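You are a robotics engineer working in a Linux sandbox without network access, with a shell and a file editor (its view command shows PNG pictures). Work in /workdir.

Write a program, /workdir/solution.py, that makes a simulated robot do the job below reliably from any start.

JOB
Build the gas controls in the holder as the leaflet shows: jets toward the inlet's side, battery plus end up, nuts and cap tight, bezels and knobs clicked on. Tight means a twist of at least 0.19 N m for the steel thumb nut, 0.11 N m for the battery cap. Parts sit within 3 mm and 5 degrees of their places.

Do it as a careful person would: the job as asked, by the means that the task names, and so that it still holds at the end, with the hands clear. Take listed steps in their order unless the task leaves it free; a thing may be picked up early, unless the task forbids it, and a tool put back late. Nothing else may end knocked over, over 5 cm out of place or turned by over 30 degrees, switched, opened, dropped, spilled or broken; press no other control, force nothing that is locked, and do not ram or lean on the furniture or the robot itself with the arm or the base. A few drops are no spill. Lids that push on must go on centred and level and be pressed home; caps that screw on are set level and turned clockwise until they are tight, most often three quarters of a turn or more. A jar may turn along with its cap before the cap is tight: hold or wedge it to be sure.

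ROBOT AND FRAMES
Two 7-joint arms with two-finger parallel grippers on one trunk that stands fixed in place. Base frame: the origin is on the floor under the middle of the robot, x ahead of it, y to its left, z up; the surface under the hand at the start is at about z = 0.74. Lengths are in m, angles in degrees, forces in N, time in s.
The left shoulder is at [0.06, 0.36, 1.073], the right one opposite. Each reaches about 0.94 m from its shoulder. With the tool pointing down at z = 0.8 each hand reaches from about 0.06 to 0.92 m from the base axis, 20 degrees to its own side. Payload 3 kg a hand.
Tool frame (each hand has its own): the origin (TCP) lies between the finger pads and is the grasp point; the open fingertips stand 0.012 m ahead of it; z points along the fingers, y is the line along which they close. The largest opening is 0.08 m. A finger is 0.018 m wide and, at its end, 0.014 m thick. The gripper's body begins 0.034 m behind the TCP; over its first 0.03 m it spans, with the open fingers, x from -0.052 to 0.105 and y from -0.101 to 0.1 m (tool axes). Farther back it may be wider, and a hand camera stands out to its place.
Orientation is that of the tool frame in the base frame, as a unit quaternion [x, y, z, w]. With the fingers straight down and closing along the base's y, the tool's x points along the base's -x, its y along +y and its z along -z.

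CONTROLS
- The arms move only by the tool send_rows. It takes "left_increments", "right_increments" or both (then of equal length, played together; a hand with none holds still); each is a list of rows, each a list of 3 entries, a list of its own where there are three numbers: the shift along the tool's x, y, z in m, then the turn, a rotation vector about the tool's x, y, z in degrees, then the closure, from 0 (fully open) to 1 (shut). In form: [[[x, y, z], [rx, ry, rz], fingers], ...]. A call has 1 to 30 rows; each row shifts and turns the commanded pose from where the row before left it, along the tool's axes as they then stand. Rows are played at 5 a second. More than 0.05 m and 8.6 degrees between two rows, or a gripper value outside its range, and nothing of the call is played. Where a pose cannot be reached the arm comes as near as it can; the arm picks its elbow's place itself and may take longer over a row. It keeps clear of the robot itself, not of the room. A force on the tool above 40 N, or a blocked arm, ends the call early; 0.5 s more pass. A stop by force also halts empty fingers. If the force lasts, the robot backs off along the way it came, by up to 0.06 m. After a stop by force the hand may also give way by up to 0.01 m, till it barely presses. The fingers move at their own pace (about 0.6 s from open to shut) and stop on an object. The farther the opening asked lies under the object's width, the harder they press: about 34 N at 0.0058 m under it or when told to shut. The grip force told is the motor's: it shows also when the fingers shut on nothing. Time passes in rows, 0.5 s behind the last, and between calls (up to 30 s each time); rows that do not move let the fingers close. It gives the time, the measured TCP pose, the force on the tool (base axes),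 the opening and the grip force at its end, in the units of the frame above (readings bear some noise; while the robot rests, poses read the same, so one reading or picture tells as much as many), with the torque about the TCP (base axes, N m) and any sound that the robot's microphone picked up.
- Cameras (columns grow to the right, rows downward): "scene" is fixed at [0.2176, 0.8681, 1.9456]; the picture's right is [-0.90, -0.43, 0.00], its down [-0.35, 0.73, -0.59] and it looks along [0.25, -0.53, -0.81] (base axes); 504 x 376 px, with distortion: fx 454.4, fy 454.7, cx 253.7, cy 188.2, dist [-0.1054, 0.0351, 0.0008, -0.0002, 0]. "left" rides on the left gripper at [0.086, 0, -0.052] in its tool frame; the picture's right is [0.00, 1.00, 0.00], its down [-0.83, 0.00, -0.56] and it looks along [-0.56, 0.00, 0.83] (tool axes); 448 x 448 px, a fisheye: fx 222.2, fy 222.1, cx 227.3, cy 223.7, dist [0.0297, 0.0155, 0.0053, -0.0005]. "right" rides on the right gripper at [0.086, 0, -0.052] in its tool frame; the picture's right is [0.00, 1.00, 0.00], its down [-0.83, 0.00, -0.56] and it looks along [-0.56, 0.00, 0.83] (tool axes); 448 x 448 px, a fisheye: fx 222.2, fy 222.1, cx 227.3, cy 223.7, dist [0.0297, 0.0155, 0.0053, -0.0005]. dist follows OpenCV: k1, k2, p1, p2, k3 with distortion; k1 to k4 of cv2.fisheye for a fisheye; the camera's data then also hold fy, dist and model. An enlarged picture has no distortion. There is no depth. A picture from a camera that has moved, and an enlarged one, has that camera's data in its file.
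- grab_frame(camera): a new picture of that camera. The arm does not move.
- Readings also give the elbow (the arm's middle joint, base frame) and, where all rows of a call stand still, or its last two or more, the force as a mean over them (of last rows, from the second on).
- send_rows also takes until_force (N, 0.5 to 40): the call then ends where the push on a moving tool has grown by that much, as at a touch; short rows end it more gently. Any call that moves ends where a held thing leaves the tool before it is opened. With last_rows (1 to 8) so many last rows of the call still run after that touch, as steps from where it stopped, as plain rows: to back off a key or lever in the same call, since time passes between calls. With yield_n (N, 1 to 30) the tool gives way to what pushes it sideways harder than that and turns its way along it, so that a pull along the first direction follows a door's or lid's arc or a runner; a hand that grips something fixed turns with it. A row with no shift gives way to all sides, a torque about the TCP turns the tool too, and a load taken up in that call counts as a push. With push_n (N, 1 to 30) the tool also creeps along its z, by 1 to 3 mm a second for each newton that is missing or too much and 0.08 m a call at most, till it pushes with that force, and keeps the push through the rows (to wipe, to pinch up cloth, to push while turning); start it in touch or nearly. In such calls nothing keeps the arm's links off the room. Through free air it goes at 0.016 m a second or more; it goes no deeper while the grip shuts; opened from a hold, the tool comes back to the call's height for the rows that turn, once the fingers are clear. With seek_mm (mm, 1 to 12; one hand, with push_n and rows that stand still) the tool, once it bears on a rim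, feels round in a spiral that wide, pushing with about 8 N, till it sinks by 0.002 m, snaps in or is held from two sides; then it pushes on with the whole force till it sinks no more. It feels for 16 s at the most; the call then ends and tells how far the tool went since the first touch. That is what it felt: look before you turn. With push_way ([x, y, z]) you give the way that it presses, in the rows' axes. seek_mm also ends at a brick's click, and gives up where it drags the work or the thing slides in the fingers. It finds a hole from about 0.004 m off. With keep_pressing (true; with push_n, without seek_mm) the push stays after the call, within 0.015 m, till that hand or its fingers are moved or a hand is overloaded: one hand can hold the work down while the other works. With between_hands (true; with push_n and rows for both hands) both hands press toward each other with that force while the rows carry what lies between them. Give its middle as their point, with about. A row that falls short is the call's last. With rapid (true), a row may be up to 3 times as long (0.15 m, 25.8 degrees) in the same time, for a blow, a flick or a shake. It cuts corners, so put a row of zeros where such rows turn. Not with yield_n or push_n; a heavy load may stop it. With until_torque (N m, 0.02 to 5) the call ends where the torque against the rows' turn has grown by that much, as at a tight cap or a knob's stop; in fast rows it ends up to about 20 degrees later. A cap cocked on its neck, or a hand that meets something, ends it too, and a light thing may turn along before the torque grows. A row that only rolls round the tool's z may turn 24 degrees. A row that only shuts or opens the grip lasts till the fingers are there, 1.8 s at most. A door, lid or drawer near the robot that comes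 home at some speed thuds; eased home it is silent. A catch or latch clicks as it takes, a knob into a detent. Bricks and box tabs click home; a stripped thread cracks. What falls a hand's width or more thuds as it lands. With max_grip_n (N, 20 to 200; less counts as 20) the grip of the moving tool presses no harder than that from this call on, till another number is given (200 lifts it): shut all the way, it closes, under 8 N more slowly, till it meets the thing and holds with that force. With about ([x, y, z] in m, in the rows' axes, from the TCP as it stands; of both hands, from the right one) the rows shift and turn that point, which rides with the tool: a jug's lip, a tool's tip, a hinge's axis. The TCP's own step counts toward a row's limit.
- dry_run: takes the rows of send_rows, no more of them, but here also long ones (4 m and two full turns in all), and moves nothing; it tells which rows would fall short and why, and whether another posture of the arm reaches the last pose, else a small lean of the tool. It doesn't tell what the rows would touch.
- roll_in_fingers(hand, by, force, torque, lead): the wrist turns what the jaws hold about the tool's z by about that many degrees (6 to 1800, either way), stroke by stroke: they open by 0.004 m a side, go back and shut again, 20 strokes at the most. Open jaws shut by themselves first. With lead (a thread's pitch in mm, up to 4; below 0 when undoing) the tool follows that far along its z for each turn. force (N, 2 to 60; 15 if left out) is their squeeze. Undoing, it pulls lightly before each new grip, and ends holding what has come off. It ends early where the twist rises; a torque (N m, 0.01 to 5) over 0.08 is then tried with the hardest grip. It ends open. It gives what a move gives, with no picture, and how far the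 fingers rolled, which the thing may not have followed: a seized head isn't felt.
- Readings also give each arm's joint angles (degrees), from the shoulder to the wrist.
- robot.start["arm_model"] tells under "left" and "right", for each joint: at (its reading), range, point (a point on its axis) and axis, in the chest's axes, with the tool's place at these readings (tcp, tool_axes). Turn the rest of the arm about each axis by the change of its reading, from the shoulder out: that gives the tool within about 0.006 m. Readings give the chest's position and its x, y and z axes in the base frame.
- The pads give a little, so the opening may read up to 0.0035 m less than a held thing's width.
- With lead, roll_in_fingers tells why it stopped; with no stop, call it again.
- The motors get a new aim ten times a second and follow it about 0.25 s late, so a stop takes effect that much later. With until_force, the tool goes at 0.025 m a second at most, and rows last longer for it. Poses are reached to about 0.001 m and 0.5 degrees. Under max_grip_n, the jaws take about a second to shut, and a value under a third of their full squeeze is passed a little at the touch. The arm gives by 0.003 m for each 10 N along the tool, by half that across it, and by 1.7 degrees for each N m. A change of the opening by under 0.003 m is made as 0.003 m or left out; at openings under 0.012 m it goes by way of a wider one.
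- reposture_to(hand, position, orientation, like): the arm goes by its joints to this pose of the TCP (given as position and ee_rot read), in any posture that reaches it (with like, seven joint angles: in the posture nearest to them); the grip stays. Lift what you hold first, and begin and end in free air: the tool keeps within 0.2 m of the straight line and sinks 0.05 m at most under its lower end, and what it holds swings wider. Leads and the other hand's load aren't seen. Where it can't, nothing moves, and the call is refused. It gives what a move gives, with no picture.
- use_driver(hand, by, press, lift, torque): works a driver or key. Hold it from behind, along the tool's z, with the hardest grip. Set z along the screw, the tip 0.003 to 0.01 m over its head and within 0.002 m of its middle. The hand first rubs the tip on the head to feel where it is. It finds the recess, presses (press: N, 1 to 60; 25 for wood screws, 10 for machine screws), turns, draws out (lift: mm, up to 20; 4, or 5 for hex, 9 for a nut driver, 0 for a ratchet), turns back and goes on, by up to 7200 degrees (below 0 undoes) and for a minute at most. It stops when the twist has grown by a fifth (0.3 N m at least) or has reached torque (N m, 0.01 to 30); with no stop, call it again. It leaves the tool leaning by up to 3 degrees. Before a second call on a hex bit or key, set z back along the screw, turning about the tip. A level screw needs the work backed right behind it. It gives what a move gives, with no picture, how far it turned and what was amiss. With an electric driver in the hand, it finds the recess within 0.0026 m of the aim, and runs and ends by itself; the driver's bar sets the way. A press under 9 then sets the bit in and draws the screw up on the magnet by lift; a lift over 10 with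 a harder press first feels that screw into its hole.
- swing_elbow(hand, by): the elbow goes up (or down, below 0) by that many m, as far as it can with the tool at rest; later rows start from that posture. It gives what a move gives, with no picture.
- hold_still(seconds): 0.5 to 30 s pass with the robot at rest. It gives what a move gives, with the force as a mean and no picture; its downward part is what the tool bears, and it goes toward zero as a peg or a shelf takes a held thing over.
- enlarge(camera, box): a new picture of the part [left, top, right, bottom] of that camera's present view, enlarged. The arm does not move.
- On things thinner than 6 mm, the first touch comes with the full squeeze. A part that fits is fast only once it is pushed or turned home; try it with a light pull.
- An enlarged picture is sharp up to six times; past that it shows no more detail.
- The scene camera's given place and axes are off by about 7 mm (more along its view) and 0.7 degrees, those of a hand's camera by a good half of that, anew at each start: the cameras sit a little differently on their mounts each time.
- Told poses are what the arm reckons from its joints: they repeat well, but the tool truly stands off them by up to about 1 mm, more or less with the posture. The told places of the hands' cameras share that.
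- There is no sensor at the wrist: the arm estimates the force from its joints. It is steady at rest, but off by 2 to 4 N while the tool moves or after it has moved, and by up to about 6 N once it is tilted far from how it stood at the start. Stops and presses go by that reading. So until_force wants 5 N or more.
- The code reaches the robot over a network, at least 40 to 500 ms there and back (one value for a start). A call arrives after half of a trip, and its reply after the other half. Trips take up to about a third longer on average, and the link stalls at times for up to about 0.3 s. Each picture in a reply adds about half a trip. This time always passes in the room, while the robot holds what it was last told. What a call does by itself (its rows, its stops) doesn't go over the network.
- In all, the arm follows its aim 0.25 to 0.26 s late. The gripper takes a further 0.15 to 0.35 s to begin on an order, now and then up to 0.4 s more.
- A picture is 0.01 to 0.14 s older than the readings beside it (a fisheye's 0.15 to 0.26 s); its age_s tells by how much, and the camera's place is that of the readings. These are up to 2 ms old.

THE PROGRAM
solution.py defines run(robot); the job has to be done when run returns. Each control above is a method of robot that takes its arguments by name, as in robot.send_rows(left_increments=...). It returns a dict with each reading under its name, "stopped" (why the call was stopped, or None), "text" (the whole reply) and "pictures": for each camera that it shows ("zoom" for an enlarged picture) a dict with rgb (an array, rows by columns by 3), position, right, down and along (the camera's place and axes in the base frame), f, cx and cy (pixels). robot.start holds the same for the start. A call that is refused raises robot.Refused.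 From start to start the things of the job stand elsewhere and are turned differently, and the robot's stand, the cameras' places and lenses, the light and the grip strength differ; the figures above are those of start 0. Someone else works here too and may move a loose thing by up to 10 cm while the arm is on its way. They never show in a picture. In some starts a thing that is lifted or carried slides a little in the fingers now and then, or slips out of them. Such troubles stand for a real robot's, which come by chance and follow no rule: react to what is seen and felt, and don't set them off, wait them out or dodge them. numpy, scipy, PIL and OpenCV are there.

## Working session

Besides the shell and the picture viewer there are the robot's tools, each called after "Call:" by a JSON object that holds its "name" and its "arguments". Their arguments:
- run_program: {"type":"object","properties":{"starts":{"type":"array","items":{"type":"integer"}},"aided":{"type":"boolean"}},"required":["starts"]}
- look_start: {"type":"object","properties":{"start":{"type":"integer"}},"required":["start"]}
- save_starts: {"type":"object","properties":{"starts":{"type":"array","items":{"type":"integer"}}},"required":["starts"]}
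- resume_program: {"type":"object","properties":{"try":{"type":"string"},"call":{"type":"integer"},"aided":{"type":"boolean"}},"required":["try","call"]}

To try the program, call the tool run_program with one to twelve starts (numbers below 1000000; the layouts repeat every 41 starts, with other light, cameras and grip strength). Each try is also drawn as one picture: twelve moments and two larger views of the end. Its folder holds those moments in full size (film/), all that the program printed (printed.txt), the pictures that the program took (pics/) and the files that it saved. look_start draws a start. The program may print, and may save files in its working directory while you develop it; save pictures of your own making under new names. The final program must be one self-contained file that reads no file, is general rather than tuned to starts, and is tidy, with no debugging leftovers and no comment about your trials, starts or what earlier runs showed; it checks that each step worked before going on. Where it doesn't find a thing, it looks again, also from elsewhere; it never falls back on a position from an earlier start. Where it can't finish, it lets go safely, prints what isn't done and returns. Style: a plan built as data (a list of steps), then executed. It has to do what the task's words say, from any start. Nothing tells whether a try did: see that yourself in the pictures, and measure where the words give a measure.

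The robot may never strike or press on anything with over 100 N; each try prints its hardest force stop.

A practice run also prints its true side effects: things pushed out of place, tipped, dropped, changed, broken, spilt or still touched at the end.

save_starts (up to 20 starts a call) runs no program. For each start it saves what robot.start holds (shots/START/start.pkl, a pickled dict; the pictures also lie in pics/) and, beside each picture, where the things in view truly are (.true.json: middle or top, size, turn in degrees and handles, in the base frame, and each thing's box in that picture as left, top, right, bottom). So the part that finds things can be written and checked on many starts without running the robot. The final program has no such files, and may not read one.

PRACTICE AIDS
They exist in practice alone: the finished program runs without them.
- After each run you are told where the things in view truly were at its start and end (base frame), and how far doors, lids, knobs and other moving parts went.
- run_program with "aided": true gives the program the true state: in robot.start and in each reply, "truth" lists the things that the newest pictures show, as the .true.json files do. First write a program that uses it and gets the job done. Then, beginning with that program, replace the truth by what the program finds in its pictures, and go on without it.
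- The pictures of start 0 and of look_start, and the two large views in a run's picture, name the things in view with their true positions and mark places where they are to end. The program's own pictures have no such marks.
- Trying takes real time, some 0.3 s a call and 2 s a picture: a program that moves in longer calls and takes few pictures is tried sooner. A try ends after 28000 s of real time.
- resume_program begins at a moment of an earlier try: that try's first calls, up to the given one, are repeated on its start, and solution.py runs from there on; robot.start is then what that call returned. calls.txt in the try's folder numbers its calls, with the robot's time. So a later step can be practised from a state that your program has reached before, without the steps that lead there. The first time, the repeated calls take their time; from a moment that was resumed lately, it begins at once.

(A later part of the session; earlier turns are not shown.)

```bash
cd /workdir && wc -l src/*.py && cat src/35_search.py
```

```text
   226 src/10_geometry.py
   214 src/20_models.py
   184 src/30_vision.py
   256 src/35_search.py
   252 src/40_arm.py
   450 src/50_planning.py
   198 src/60_bench.py
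   271 src/70_skills.py
   290 src/80_build.py
  2341 total


# ---------------------------------------------------------------- finding things whose pose isn't known

DIRECTIONS = 8
SPOT_HEIGHT = 0.012


def edge_cells(points, tangents, centre, cell):
    """The direction, row and column of level edges in a grid whose cell (0, 0) lies at centre."""
    direction = np.round(np.arctan2(tangents[:, 1], tangents[:, 0]) / np.pi * DIRECTIONS).astype(int) % DIRECTIONS
    return direction, *np.round((points[:, :2] - centre[:2]) / cell).astype(int).T


def fresh_edges(view, things, floor=TABLE):
    """The view's edges that belong to none of the things. Boards, and things under the floor, may carry new ones."""
    known = np.zeros(view.rgb.shape[:2], np.uint8)
    for shape, at in [(thing.shape, thing.at) for thing in things] + view.blockers:
        for corners, _ in shape.solids:
            solid = apply(at, corners)
            if solid[:, 2].max() > floor + 3 * MM and (apply(inverse(view.camera), solid)[:, 2] > 0.005).all():
                hull = cv2.convexHull(np.clip(view.project(solid), -9999, 9999).astype(np.int32))
                is_board = shape.paints[0] == "wood" and np.ptp(corners[:, 0]) > 0.15
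                cv2.drawContours(known, [hull], 0, 1, 1 if is_board else -1)
        u, v = view.project(view.outline(shape, at, 1, things if floor > TABLE + MM else ())[0]).astype(int).T
        known[v, u] = 1
    uv, tangents, steepness = view.edges
    away = cv2.distanceTransform(1 - known, cv2.DIST_L2, 3)[uv[:, 1], uv[:, 0]] > 2 + 1.5 * MM * view.scale
    return uv[away], tangents[away], steepness[away]


def edge_grid(views, things, centre, cell, half, floor=TABLE):
    """For each direction, how near the cells of a level grid round centre are to such a fresh edge."""
    grid = np.zeros((DIRECTIONS, 2 * half + 1, 2 * half + 1), np.float32)
    for view in views:
        uv, tangents, steepness = fresh_edges(view, things, floor)
        points = view.on_level(uv, centre[2])
        direction, i, j = edge_cells(points, view.on_level(uv + tangents, centre[2]) - points, centre, cell)
        inside = (np.abs(i) <= half) & (np.abs(j) <= half)
        strength = steepness / (steepness + 3)
        np.maximum.at(grid, (direction[inside], i[inside] + half, j[inside] + half), strength[inside])
    grid = np.maximum(grid, 0.7 * np.maximum(np.roll(grid, 1, 0), np.roll(grid, -1, 0)))
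    grid = np.maximum(grid, 0.8 * ndimage.maximum_filter(grid, (1, 3, 3)))
    return grid - ndimage.gaussian_filter(grid.mean(0), 2)


def correlate(grid, cells, reach):
    """How well edge cells lie on the grid's edges, summed, for each shift by up to reach cells."""
    direction, i, j = cells
    windows = sliding_window_view(grid, (2 * reach + 1, 2 * reach + 1), axis=(1, 2))
    half = windows.shape[1] // 2
    inside = (np.abs(i) <= half) & (np.abs(j) <= half)
    return windows[direction[inside], i[inside] + half, j[inside] + half].sum(0)


def overlap(view, grid, points, tangents, centre, cell, reach):
    """How well edge points, as the view shows them, lie on its grid's edges, for each shift by up to reach cells."""
    level, onward = (view.on_level(view.project(p), centre[2]) for p in (points, points + 0.1 * MM * tangents))
    return correlate(grid, edge_cells(level, onward - level, centre, cell), reach)


def seen_shift(view, points, tangents, reach=24):
    """The level shift, of up to reach mm, that brings edge points best onto the view's edges."""
    centre = points.mean(0)
    scores = overlap(view, edge_grid([view], [], centre, MM, reach + 70), points, tangents, centre, MM, reach)
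    return np.append(np.subtract(peaks(scores, 1, 0)[0], reach), 0) * MM


def fit_mount(shape, at, views):
    """How a camera sits on its mount, from pictures of a level, fixed shape. Gives that, the pose and the support."""
    mount, support = np.eye(4), 0.0
    for stage, width in enumerate(np.repeat((3, 2, 1.5, 1, 0.7, 0.5, 0.35, 0.25), 3)):
        rows, offsets, weights = [], [], []
        for view in views:
            view.camera = view.told @ mount
            points, tangents = view.outline(shape, at)
            if len(points):
                ways, offset, weight = view.misfit(points, tangents, width)
                if stage < 3:
                    offset, weight = ways @ seen_shift(view, points[::3], tangents[::3]), np.full(len(ways), 0.1)
                axes = view.camera[:3, :3]
                rows.append(np.c_[ways, np.cross(points - at[:3, 3], ways)[:, 2],
                                  -ways @ axes, -np.cross(points - view.eye, ways) @ axes])
                offsets.append(offset)
                weights.append(weight)
        if not rows:
            break
        rows, offsets, weights = np.vstack(rows), np.concatenate(offsets), np.concatenate(weights)
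        damping = np.diag([1, 1, 1, 0.01, 1, 1, 1, 0.04, 0.04, 0.04])
        step = np.linalg.solve(rows.T * weights @ rows + damping, rows.T * weights @ offsets)
        at = about(at[:3, 3], nudge([*step[:3], 0, 0, step[3]])) @ at
        mount, support = mount @ nudge(step[4:]), float(weights.mean())
    return mount, at, support


@dataclass
class Match:
    thing: Thing
    support: float = 0.0
    likeness: float = 0.0
    length: float = 0.0

    @property
    def good(self):
        return self.support > 0.36 and self.likeness > 0.55

    @property
    def score(self):
        return (self.support - 0.2) * self.likeness * self.length ** 0.25


def judge(kind, at, views, blockers, widths, free=EVERY_WAY):
    """Fit a kind from a guess, and tell how well it explains the pictures."""
    at, support = fit(kind.shape, at, views, widths, free, blockers, every=2)
    if kind is KNOB:
        spins = [at @ turn("z", spin) for spin in range(0, 360, 8)]
        at = max(spins, key=lambda spun: found_length(POINTER, spun, views, 0.6, [Thing(kind, spun), *blockers]))
        at, support = fit(kind.shape, at, views, (0.8, widths[-1]), free, blockers, every=2)
    length = kind.shape.spacing * sum(len(view.outline(kind.shape, at, 1, blockers)[0]) for view in views)
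    return Match(Thing(kind, at), support, likeness(kind.shape, at, views, blockers), length)


def levelled(thing, views, blockers):
    """A thing that seems all but level, fitted as level if the pictures bear that out, and not sunk into its base."""
    axis, up = thing.at[:3, 2], UP * np.sign(thing.at[2, 2])
    if angle_between(axis, up) > 8:
        return thing
    (at, support), (_, askew) = (fit(thing.shape, at, views, WIDTHS[-3:], (0, 1, 2, 5), blockers)
                                 for at in (about(thing.middle, swing(axis, up)) @ thing.at, thing.at))
    if support < 0.88 * askew and angle_between(axis, up) > 1.5:
        return thing
    raised = [Thing(thing.kind, shift(0, 0, by * MM) @ at) for by in np.arange(0, 4, 0.5)]
    return next((t for t in raised if clearance(t.corners, blockers) > -0.8 * MM), raised[0])


def plausible(match, views, things):
    """Whether a thing has room to be where it seems, and has its edges found in every direction, not along one line.

    Shapes have no holes, so a thing that is seen clearly may overlap more with what it sits on.
    """
    thing = match.thing
    inner = apply(thing.at, 0.7 * thing.shape.skin + 0.3 * thing.shape.middle)
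    buried = [inner[:, 2] < TABLE - MM] + [other.shape.depth(apply(inverse(other.at), inner)) < 0 for other in things]
    twice = any(other.kind is thing.kind and np.linalg.norm(other.middle - thing.middle) < 0.02 for other in things)
    weakest = 0.0
    for view in views:
        points, tangents = view.outline(thing.shape, thing.at, 1, things)
        if len(points) > 10:
            normals, trust = view.normals(points, tangents)[1], view.misfit(points, tangents, 0.5)[2]
            shares = np.linalg.solve(normals.T @ normals + 0.01 * np.eye(2), normals.T * trust @ normals)
            weakest += np.linalg.eigvals(shares).real.min() / len(views)
    return np.any(buried, axis=0).mean() < (0.35 if match.support > 0.55 else 0.15) and not twice and weakest > 0.25


def found_length(shape, at, views, width, blockers):
    outlines = [(view, *view.outline(shape, at, 1, blockers)) for view in views]
    return sum((view.misfit(p, t, width)[2] - 0.2).sum() for view, p, t in outlines if len(p))


def find_flat(kind, level, guess, reach, turns, views, blockers):
    """Look for a large thing on the table by the edges of its face at level, near a guess and turned from it."""
    shape, cell = kind.shape, 3 * MM
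    face = np.flatnonzero(np.abs(shape.points[:, 2] - level) < 2 * MM)
    face = face[::max(1, len(face) // 120)]
    centre, reach = guess[:3, 3] + level * UP, int(reach / cell)
    half = reach + int(np.linalg.norm(shape.points[face], axis=1).max() / cell) + 2
    grid = edge_grid(views, blockers, centre, cell, half)
    guesses = []
    for at in [guess @ turn("z", by) for by in turns]:
        cells = edge_cells(apply(at, shape.points[face]), shape.tangents[face] @ at[:3, :3].T, centre, cell)
        scores = correlate(grid, cells, reach)
        for i, j in peaks(scores, 3, 4):
            guesses.append((scores[i, j], shift((i - reach) * cell, (j - reach) * cell) @ at))
    apart = []
    for _, at in sorted(guesses, key=lambda g: -g[0]):
        if len(apart) < 30 and all(distance(at, other) > 8 * MM or angle_apart(at, other) > 5 for other in apart):
            apart.append(at)
    guesses = sorted(apart, key=lambda at: -likeness(shape, at, views))[:5] + apart[:5]
    return max((judge(kind, at, views, blockers, (4, 2, 1), ON_LEVEL) for at in guesses), key=lambda match: match.score)


def peaks(scores, count, apart):
    """The places of the highest scores that lie apart."""
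    scores, places = scores.copy(), []
    for _ in range(count):
        i, j = np.unravel_index(scores.argmax(), scores.shape)
        places.append((i, j))
        scores[max(i - apart, 0):i + apart + 1, max(j - apart, 0):j + apart + 1] = -np.inf
    return places


def attitudes(kind):
    """The ways in which a part may be lying."""
    if kind in (MANIFOLD, STRIP):
        return [turn("z", spin) @ turn("y", pitch) @ turn("x", roll)
                for spin in range(0, 360, 3) for pitch in (-10, -5, 0, 5, 10)
                for roll in ((0, 90, -90, -112) if kind is MANIFOLD else (0, -20, 20))]
    if kind is VALVE:
        rests = [np.eye(4), turn("y", 90), turn("y", -90), turn("x", 90), turn("x", -41)]
        return [turn("z", spin) @ rest for rest in rests for spin in range(0, 360, 15)]
    tilts = np.arange(0, 91 if kind is SPACER else 181, 22.5)
    return [turn("z", spin) @ turn("y", tilt) for tilt in tilts
            for spin in np.linspace(0, 360, max(1, round(16 * np.sin(np.radians(tilt)))), endpoint=False)]


def identify(spot, views, things, kinds, size=1):
    """The part of one of the kinds that lies near a spot, a little over its floor, which the first view shows, or None.

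    size tells how many times wider and coarser than for a small part the search is.
    """
    cell, reach, floor, stride = 1.3 * MM * size, 24, spot[2] - SPOT_HEIGHT, 3 * MM * size
    things = [t for t in things if t.shape.depth(apply(inverse(t.at), spot[None]))[0] < 0.09 * size]
    grids = [edge_grid([view], things, spot, cell, reach + 60, floor) for view in views]
    column = spot + np.outer(np.arange(0, 0.12, stride), UP)
    tops = [np.flatnonzero(t.shape.depth(apply(inverse(t.at), column)) < 0.02 * size).max(initial=0) for t in things]
    rises = np.arange(max([1, *tops]) + 1) * stride
    slants = [(view.eye - spot)[:2] / (view.eye - spot)[2] for view in views]
    matches = []
    for kind in kinds:
        guesses = []
        for attitude in attitudes(kind):
            at = pose(spot - apply(attitude, kind.shape.middle)) @ attitude
            at[2, 3] += floor - apply(at, kind.shape.corners)[:, 2].min()
            scores, count = 0.0, 1
            for view, grid, slant in zip(views, grids, slants):
                points, tangents = kind.shape.edges_from(apply(inverse(at), view.eye), 3)
                seen = overlap(view, grid, apply(at, points), tangents @ at[:3, :3].T, spot, cell, reach)
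                slides = np.round(np.outer(rises, slant - slants[0]) / cell).astype(int)
                scores = scores + np.array([np.roll(seen, slide, (0, 1)) for slide in slides])
                count += len(points)
            k, i, j = np.unravel_index(scores.argmax(), scores.shape)
            by = (np.array([i, j]) - reach) * cell + rises[k] * slants[0]
            guesses.append((scores.max() / count, shift(*by, rises[k]) @ at))
        guesses = [at for _, at in sorted(guesses, key=lambda g: -g[0])[:12]]
        rough = [at for at in guesses if likeness(kind.shape, at, views, things) > 0.45][:5]
        rough = [fit(kind.shape, at, views, np.multiply((2, 1.2, 0.6), size), blockers=things, every=2) for at in rough]
        rough.sort(key=lambda found: -found[1])
        matches += [judge(kind, at, views, things, np.multiply((0.6, 0.35), size)) for at, _ in rough[:2]]
    trace("identify", spot, views, matches, things) if floor > TABLE + MM or size > 1 else None
    matches = [match for match in matches if match.good and plausible(match, views, things)]
    return levelled(max(matches, key=lambda match: match.score).thing, views, things) if matches else None


def unexplained(view, things, holder, least):
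    """The spots on the holder's table where the view has fresh edges that run in all directions."""
    uv, tangents, steepness = fresh_edges(view, things)
    contrast = (steepness / (sample(view.smooth, uv).mean(1) + 30)) ** 2
    x, y, _ = apply(inverse(holder), view.on_level(uv, TABLE + SPOT_HEIGHT)).T
    weights = contrast / (contrast + 0.04 ** 2) * ((np.abs(x) < 0.585) & (y > -0.32) & (y < 0.42)) * view.scale * MM
    spread = np.zeros(view.rgb.shape, np.float32)
    spread[uv[:, 1], uv[:, 0]] = weights[:, None] * tangents[:, (0, 0, 1)] * tangents[:, (0, 1, 1)]
    xx, xy, yy = cv2.split(cv2.GaussianBlur(spread, (0, 0), 0.015 * view.scale, borderType=cv2.BORDER_CONSTANT))
    density = (xx + yy) / 2 - np.hypot((xx - yy) / 2, xy)
    density[density < ndimage.maximum_filter(density, 5)] = 0
    places = [(u, v) for v, u in peaks(density, 12, int(0.02 * view.scale)) if density[v, u] > least]
    return [view.on_level(place, TABLE + SPOT_HEIGHT) for place in places]
```

```bash
cd /workdir && cat src/70_skills.py
```

```text
# ---------------------------------------------------------------- handling loose things

class Handler(Bench):
    """Takes loose things, carries them and puts them down."""

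    def __init__(self, robot):
        super().__init__(robot)
        self.tried = Counter()

    def views_from(self, arm, stops, point, half):
        views = []
        for stop in stops:
            self.travel(arm, stop)
            views.append(arm.look(point, half))
        return views

    def measure(self, arm, thing, tool, leaving=False):
        """Set a thing's pose right, on the way to the tool's pose or from it. Tells whether it was there."""
        point, others = thing.middle if thing.kind in SMALL_PARTS else tool[:3, 3], self.others(thing)
        stops = viewpoints(arm, tool, point, self.things)
        views = self.views_from(arm, stops[::-1] if leaving else stops, point, min(thing.shape.radius + 0.012, 0.13))
        at, _ = refit(thing.shape, thing.at, views, blockers=others, widest=5)
        match = judge(thing.kind, at, views, others, WIDTHS[-1:])
        trace("measure", thing, match, views)
        still_there = fit(thing.shape, match.thing.at, views[-1:], WIDTHS[-1:], SHIFTS, others)[1] > 0.14
        found = still_there and match.support > 0.3 and match.support + match.likeness > 0.85
        if found:
            at = levelled(match.thing, views, others).at
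            shows_spin = thing.kind.keyed and (thing.kind is not KNOB or thing.tilt < 60)
            thing.at = at if shows_spin else pose(at[:3, 3], (swing(thing.at[:3, 2], at[:3, 2]) @ thing.at)[:3, :3])
            thing.seen = True
        return found

    def lose(self, thing):
        """Take a thing off the list, and look for it round the place where it was."""
        self.things = self.others(thing)
        spot = thing.middle * (1, 1, 0) + TABLE * UP
        fell = thing.corners[:, 2].max() > TABLE + thing.shape.high[2] + 6 * MM
        with suppress(Trouble):
            if thing.kind in SMALL_PARTS or (fell or thing.tilt > 10) and self.find_fallen(thing.kind, spot):
                self.scan(spot, 0.17, 0.014)
        self.search([thing.kind], rounds=1)

    def grip(self, arm, hold):
        """Find a thing exactly, and shut the jaws on it."""
        thing, planned = hold.thing, hold.thing.at @ hold.tool
        arm.opening = hold.opening
        with arm.working_at(planned):
            found = self.measure(arm, thing, planned)
        if not found:
            self.lose(thing)
            raise Trouble(f"the {thing.kind.name} is not where it was")
        tool = thing.at @ hold.tool
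        if (distance(tool, planned) > 8 * MM or angle_apart(tool, planned) > 15 or not arm.reaches([tool])[0]
                or clearance(hand_points(tool, hold.opening), self.others(thing)) < 0.2 * MM):
            arm.mishaps.append(planned)
            raise Trouble(f"the {thing.kind.name} has to be taken another way")
        try:
            arm.home_in(tool, tool[:3, 2])
        except Blocked:
            arm.mishaps.append(tool)
            self.let_go(arm, hold.opening)
            raise
        hold.tool = hold.tool @ pose(apply(inverse(tool), arm.measured[:3, 3]) * (1, 0, 1))
        trace("grasp", arm, tool)
        arm.set_opening(0.0)
        if not hold.fits(arm.gap):
            arm.mishaps.append(tool)
            self.let_go(arm, hold.opening)
            raise Trouble(f"the {thing.kind.name} was not gripped")
        thing.seen = False
        return tool

    def take(self, arm, hold):
        tool = self.grip(arm, hold)
        arm.held = hold
        arm.move(shift(0, 0, 0.006) @ tool, shift(0, 0, 0.04) @ tool, step=0.006)
        if hold.thing.kind not in SMALL_PARTS:
            self.look_at_load(arm)

    def look_at_load(self, arm):
        """Find how the held thing sits in the fingers, in case it has slid or sags."""
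        hold, small = arm.held, arm.held.thing.kind in SMALL_PARTS
        shape, expected = hold.thing.shape, hold.carried(arm.measured)
        if small:
            views = [arm.look(expected.middle, shape.radius + 0.008)]
        else:
            points = apply(expected.at, [(hold.tool[0, 3] + x, 0, 0.02) for x in (-0.13, -0.05, 0.045)])
            views = [arm.look(point, 0.05) for point in points if arm.faces(point)]
        tool = views[0].tool
        expected = hold.carried(tool)
        free = (0, 1, 2, 4, 5) if small else EVERY_WAY
        at, support = refit(shape, expected.at, views, free, axes=tool[:3, :3], widest=8)
        trace("load", arm, views, at, support)
        if support < 0.35 or not hold.fits(arm.gap):
            raise Trouble(f"the {hold.thing.kind.name} is not in the fingers as it was")
        seen = Thing(hold.thing.kind, at)
        moved, ray = seen.middle - expected.middle, unit(expected.middle - views[0].eye)
        across = moved - ray * (moved @ ray)
        tipped = angle_between(at[:3, 2], expected.at[:3, 2])
        if small and np.linalg.norm(across) < 1.5 * MM and abs(moved @ ray) < 6 * MM and tipped < 3:
            # One picture tells little of a small part's distance and tilt, so it only counts across the line of sight.
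            at = pose(across) @ expected.at @ turn("z", heading((inverse(expected.at) @ at)[:3, 0]) * seen.kind.keyed)
        hold.tool = inverse(at) @ tool

    def let_go(self, arm, opening):
        arm.held = None
        arm.set_opening(min(opening, OPEN))
        arm.move(arm.aim @ shift(0, 0, -BACK_OFF), step=0.012)

    def put_down(self, arm, at, rest):
        """Lower the held thing to a pose and let it go, so that it comes to rest at another."""
        hold = arm.held
        self.travel(arm, shift(0, 0, 0.03) @ at @ hold.as_taken)
        with suppress(Trouble):
            self.look_at_load(arm)
            self.travel(arm, shift(0, 0, 0.012) @ at @ hold.tool)
        arm.press(hold.carried(arm.aim).middle[2] - Thing(hold.thing.kind, at).middle[2] + 0.006, 6)
        tool, hold.thing.at = arm.aim, rest
        self.let_go(arm, hold.width + 0.01)
        if not self.measure(arm, hold.thing, tool, leaving=True):
            self.lose(hold.thing)

    def relocate(self, thing, useful=lambda moved: True, depth=0):
        """Make one move toward having a thing upright at a free spot where it is useful. Tells whether there is one."""
        others = self.others(thing)

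        def can_turn(most):
            return lambda moved: can_set(self.arms, moved, 90 * (moved.tilt > 135), others, most)

        goals = [(0, useful)] if thing.tilt < 135 else [(90, can_turn(1.5)), (90, can_turn(3))]
        goals += [(None, can_turn(1.5)), (None, can_turn(3))] * (thing.tilt > 60)
        if thing.kind is BEZEL and thing.tilt > 135:
            goals = [(None, lambda moved: True)]
            if self.turn_over(thing):
                return True
        for tilt, wanted in sorted(goals, key=lambda goal: self.tried[thing, goal[0]]):
            transfer = plan_setting_down(self.arms, thing, tilt, self.holder.at, others, wanted)
            if transfer:
                trace("relocate", transfer)
                self.tried[thing, tilt] += 1
                body = transfer.hold.carried(transfer.tool)
                self.take(transfer.arm, transfer.hold)
                with transfer.arm.working_at(transfer.tool):
                    self.put_down(transfer.arm, body.at, settled(body).at)
                return True
        if thing.kind in SMALL_PARTS and thing.tilt > 135 and self.turn_over(thing):
            return True
        for tilt, wanted in goals * (depth < 2):
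            transfer = plan_setting_down(self.arms, thing, tilt, self.holder.at, others, wanted, self.fixed())
            if transfer and any(self.relocate(other, depth=depth + 1) for other in crowders(transfer, others)):
                return True
        return depth == 0 and thing.kind in SMALL_PARTS and self.drag_clear(thing)

    def turn_over(self, thing):
        """Set a part that is upside down upright by passing it from hand to hand. Tells whether that could be tried."""
        others = self.others(thing)
        first = plan_taking(self.arms, thing, 180, others)
        rests = [Thing(thing.kind, pose(spot)) for _, spot in free_spots(self.arms, thing, self.holder.at, others)]
        takers = [arm for arm in self.arms if first and arm is not first.arm]
        second = next(filter(None, (plan_taking(takers, rest, 0, others) for rest in rests)), None)
        if not second:
            return False
        giver, taker, rest = first.arm, second.arm, second.hold.thing.at
        trace("relocate", first)
        self.take(giver, first.hold)
        self.travel(giver, meeting(giver, 0))
        self.look_at_load(giver)
        camera_up = meeting(taker, 90 * np.sign(taker.kinematics.shoulder[1]))
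        tool = pose((first.hold.carried(giver.measured).at @ second.hold.tool)[:3, 3], camera_up[:3, :3])
        taker.opening = OPEN
        taker.move(*plan_route(taker, tool @ shift(0, 0, -2 * BACK_OFF), others))
        with suppress(Blocked):
            taker.home_in(tool, tool[:3, 2])
            trace("say", taker, "meet", tool)
            taker.set_opening(0.0)
        if not second.hold.fits(taker.gap):
            self.let_go(taker, OPEN)
            raise Trouble(f"the {thing.kind.name} was not passed over")
        thing.at, second.hold.thing, taker.held = rest, thing, second.hold
        self.let_go(giver, OPEN)
        self.put_down(taker, rest, rest)
        return True

    def roll_upright(self, bar):
        """Make one move toward having a fallen manifold stand again. Tells whether one was found."""
        transfer = plan_rolling(self.arms, bar, self.others(bar))
        if not transfer:
            transfer = plan_rolling(self.arms, bar, self.fixed())
            return bool(transfer) and any(self.relocate(other) for other in crowders(transfer, self.others(bar)))
        trace("relocate", transfer)
        arm, by = transfer.arm, angle_apart(bar.at @ transfer.hold.tool, transfer.tool)
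        tool = self.grip(arm, transfer.hold)
        if not arm.follow([rolling(bar, angle) @ tool for angle in np.linspace(0, by, 28)]):
            trace("say", arm, "rolled", tool)
            arm.press(0.04, 6)
        trace("say", arm, "down", tool)
        self.let_go(arm, 0.02)
        self.lose(bar)
        return True

    def drag(self, thing, spots, ways):
        """Slide a thing one of the ways, with shut fingertips on one of the spots. Tells whether it could be tried."""
        arms = sorted(self.arms, key=lambda arm: np.linalg.norm(spots[0] - arm.kinematics.shoulder))
        plan = ways and plan_dragging(arms, thing, spots, ways, self.others(thing))
        if not plan:
            return False
        (arm, tool, way), expected = plan, thing.middle
        trace("pull", thing.kind.name, tool[:3, 3], angle_between(tool[:3, 2], -UP), way)
        with arm.working_at(tool):
            arm.opening = OPEN / 2
            if self.measure(arm, thing, tool) and np.linalg.norm(thing.middle - expected) < 5 * MM:
                arm.set_opening(0.0)
                arm.home_in(tool, tool[:3, 2])
                arm.press(0.014, 6)
                arm.bear_down([pose(way * share) @ arm.aim for share in np.linspace(0, 1, 15)], 10)
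                trace("say", arm, "pulled", tool)
                thing.at, thing.seen = pose(way) @ thing.at, False
                arm.move(shift(0, 0, 0.04) @ arm.aim, step=0.01)
        self.lose(thing)
        return True

    def drag_clear(self, part):
        """Slide a small part that can't be taken to where it has more room. Tells whether that could be tried."""
        skin, ways = part.skin, ways_out(self.nearest_arm(part.middle), part, self.others(part))
        near = skin[np.linalg.norm((skin - part.middle)[:, :2], axis=1) < 0.014]
        on_table = skin[:, 2].min() < TABLE + 0.017 and len(near)
        return bool(on_table) and self.drag(part, [np.append(part.middle[:2], near[:, 2].max())], ways)

    def pull_nearer(self, strip):
        """Make one move toward having the strip nearer to the robot. Tells whether one was found."""
        way, near_side = np.array((-PULL, 0, 0)), -np.sign(strip.at[0, 1])
        spots = apply(strip.at, np.array([(x, 23 * near_side, 20.6) for x in (160, 70, 0, -70, -160)]) * MM)
        swept = np.vstack([strip.skin + way * share for share in np.linspace(0, 1, 4)])
        swept = swept[swept[:, 2] > TABLE + 8 * MM]
        gaps = {thing: clearance(swept, [thing], 0.06) for thing in self.others(strip) if thing.loose}
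        if min(gaps.values(), default=1.0) > 6 * MM and self.drag(strip, spots, [way]):
            return True
        return any(self.relocate(thing) for thing in sorted(gaps, key=gaps.get) if gaps[thing] < 0.05)

    def fixed(self):
        return [thing for thing in self.things if not thing.loose]

    def empty_hands(self):
        """After trouble: put back what a hand still holds, and look for what it has lost."""
        for arm in [arm for arm in self.arms if arm.held]:
            hold = arm.held
            arm.set_opening(0.0)
            if hold.fits(arm.gap):
                self.put_down(arm, hold.thing.at, hold.thing.at)
            else:
                hold.thing.at, arm.held = hold.carried(arm.measured).at, None
                self.lose(hold.thing)

    def withdraw(self):
        """Put down whatever is still held, and take both hands clear of the table."""
        with suppress(Trouble):
            self.empty_hands()
        for arm in self.arms:
            with suppress(Trouble):
                if arm.held:
                    arm.press(headroom(arm, arm.aim) + 0.005, 6, 4 * MM)
                    self.let_go(arm, arm.held.width + 0.01)
                arm.opening = OPEN
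                self.travel(arm, arm.rest)


def trace(*_):
    pass
```

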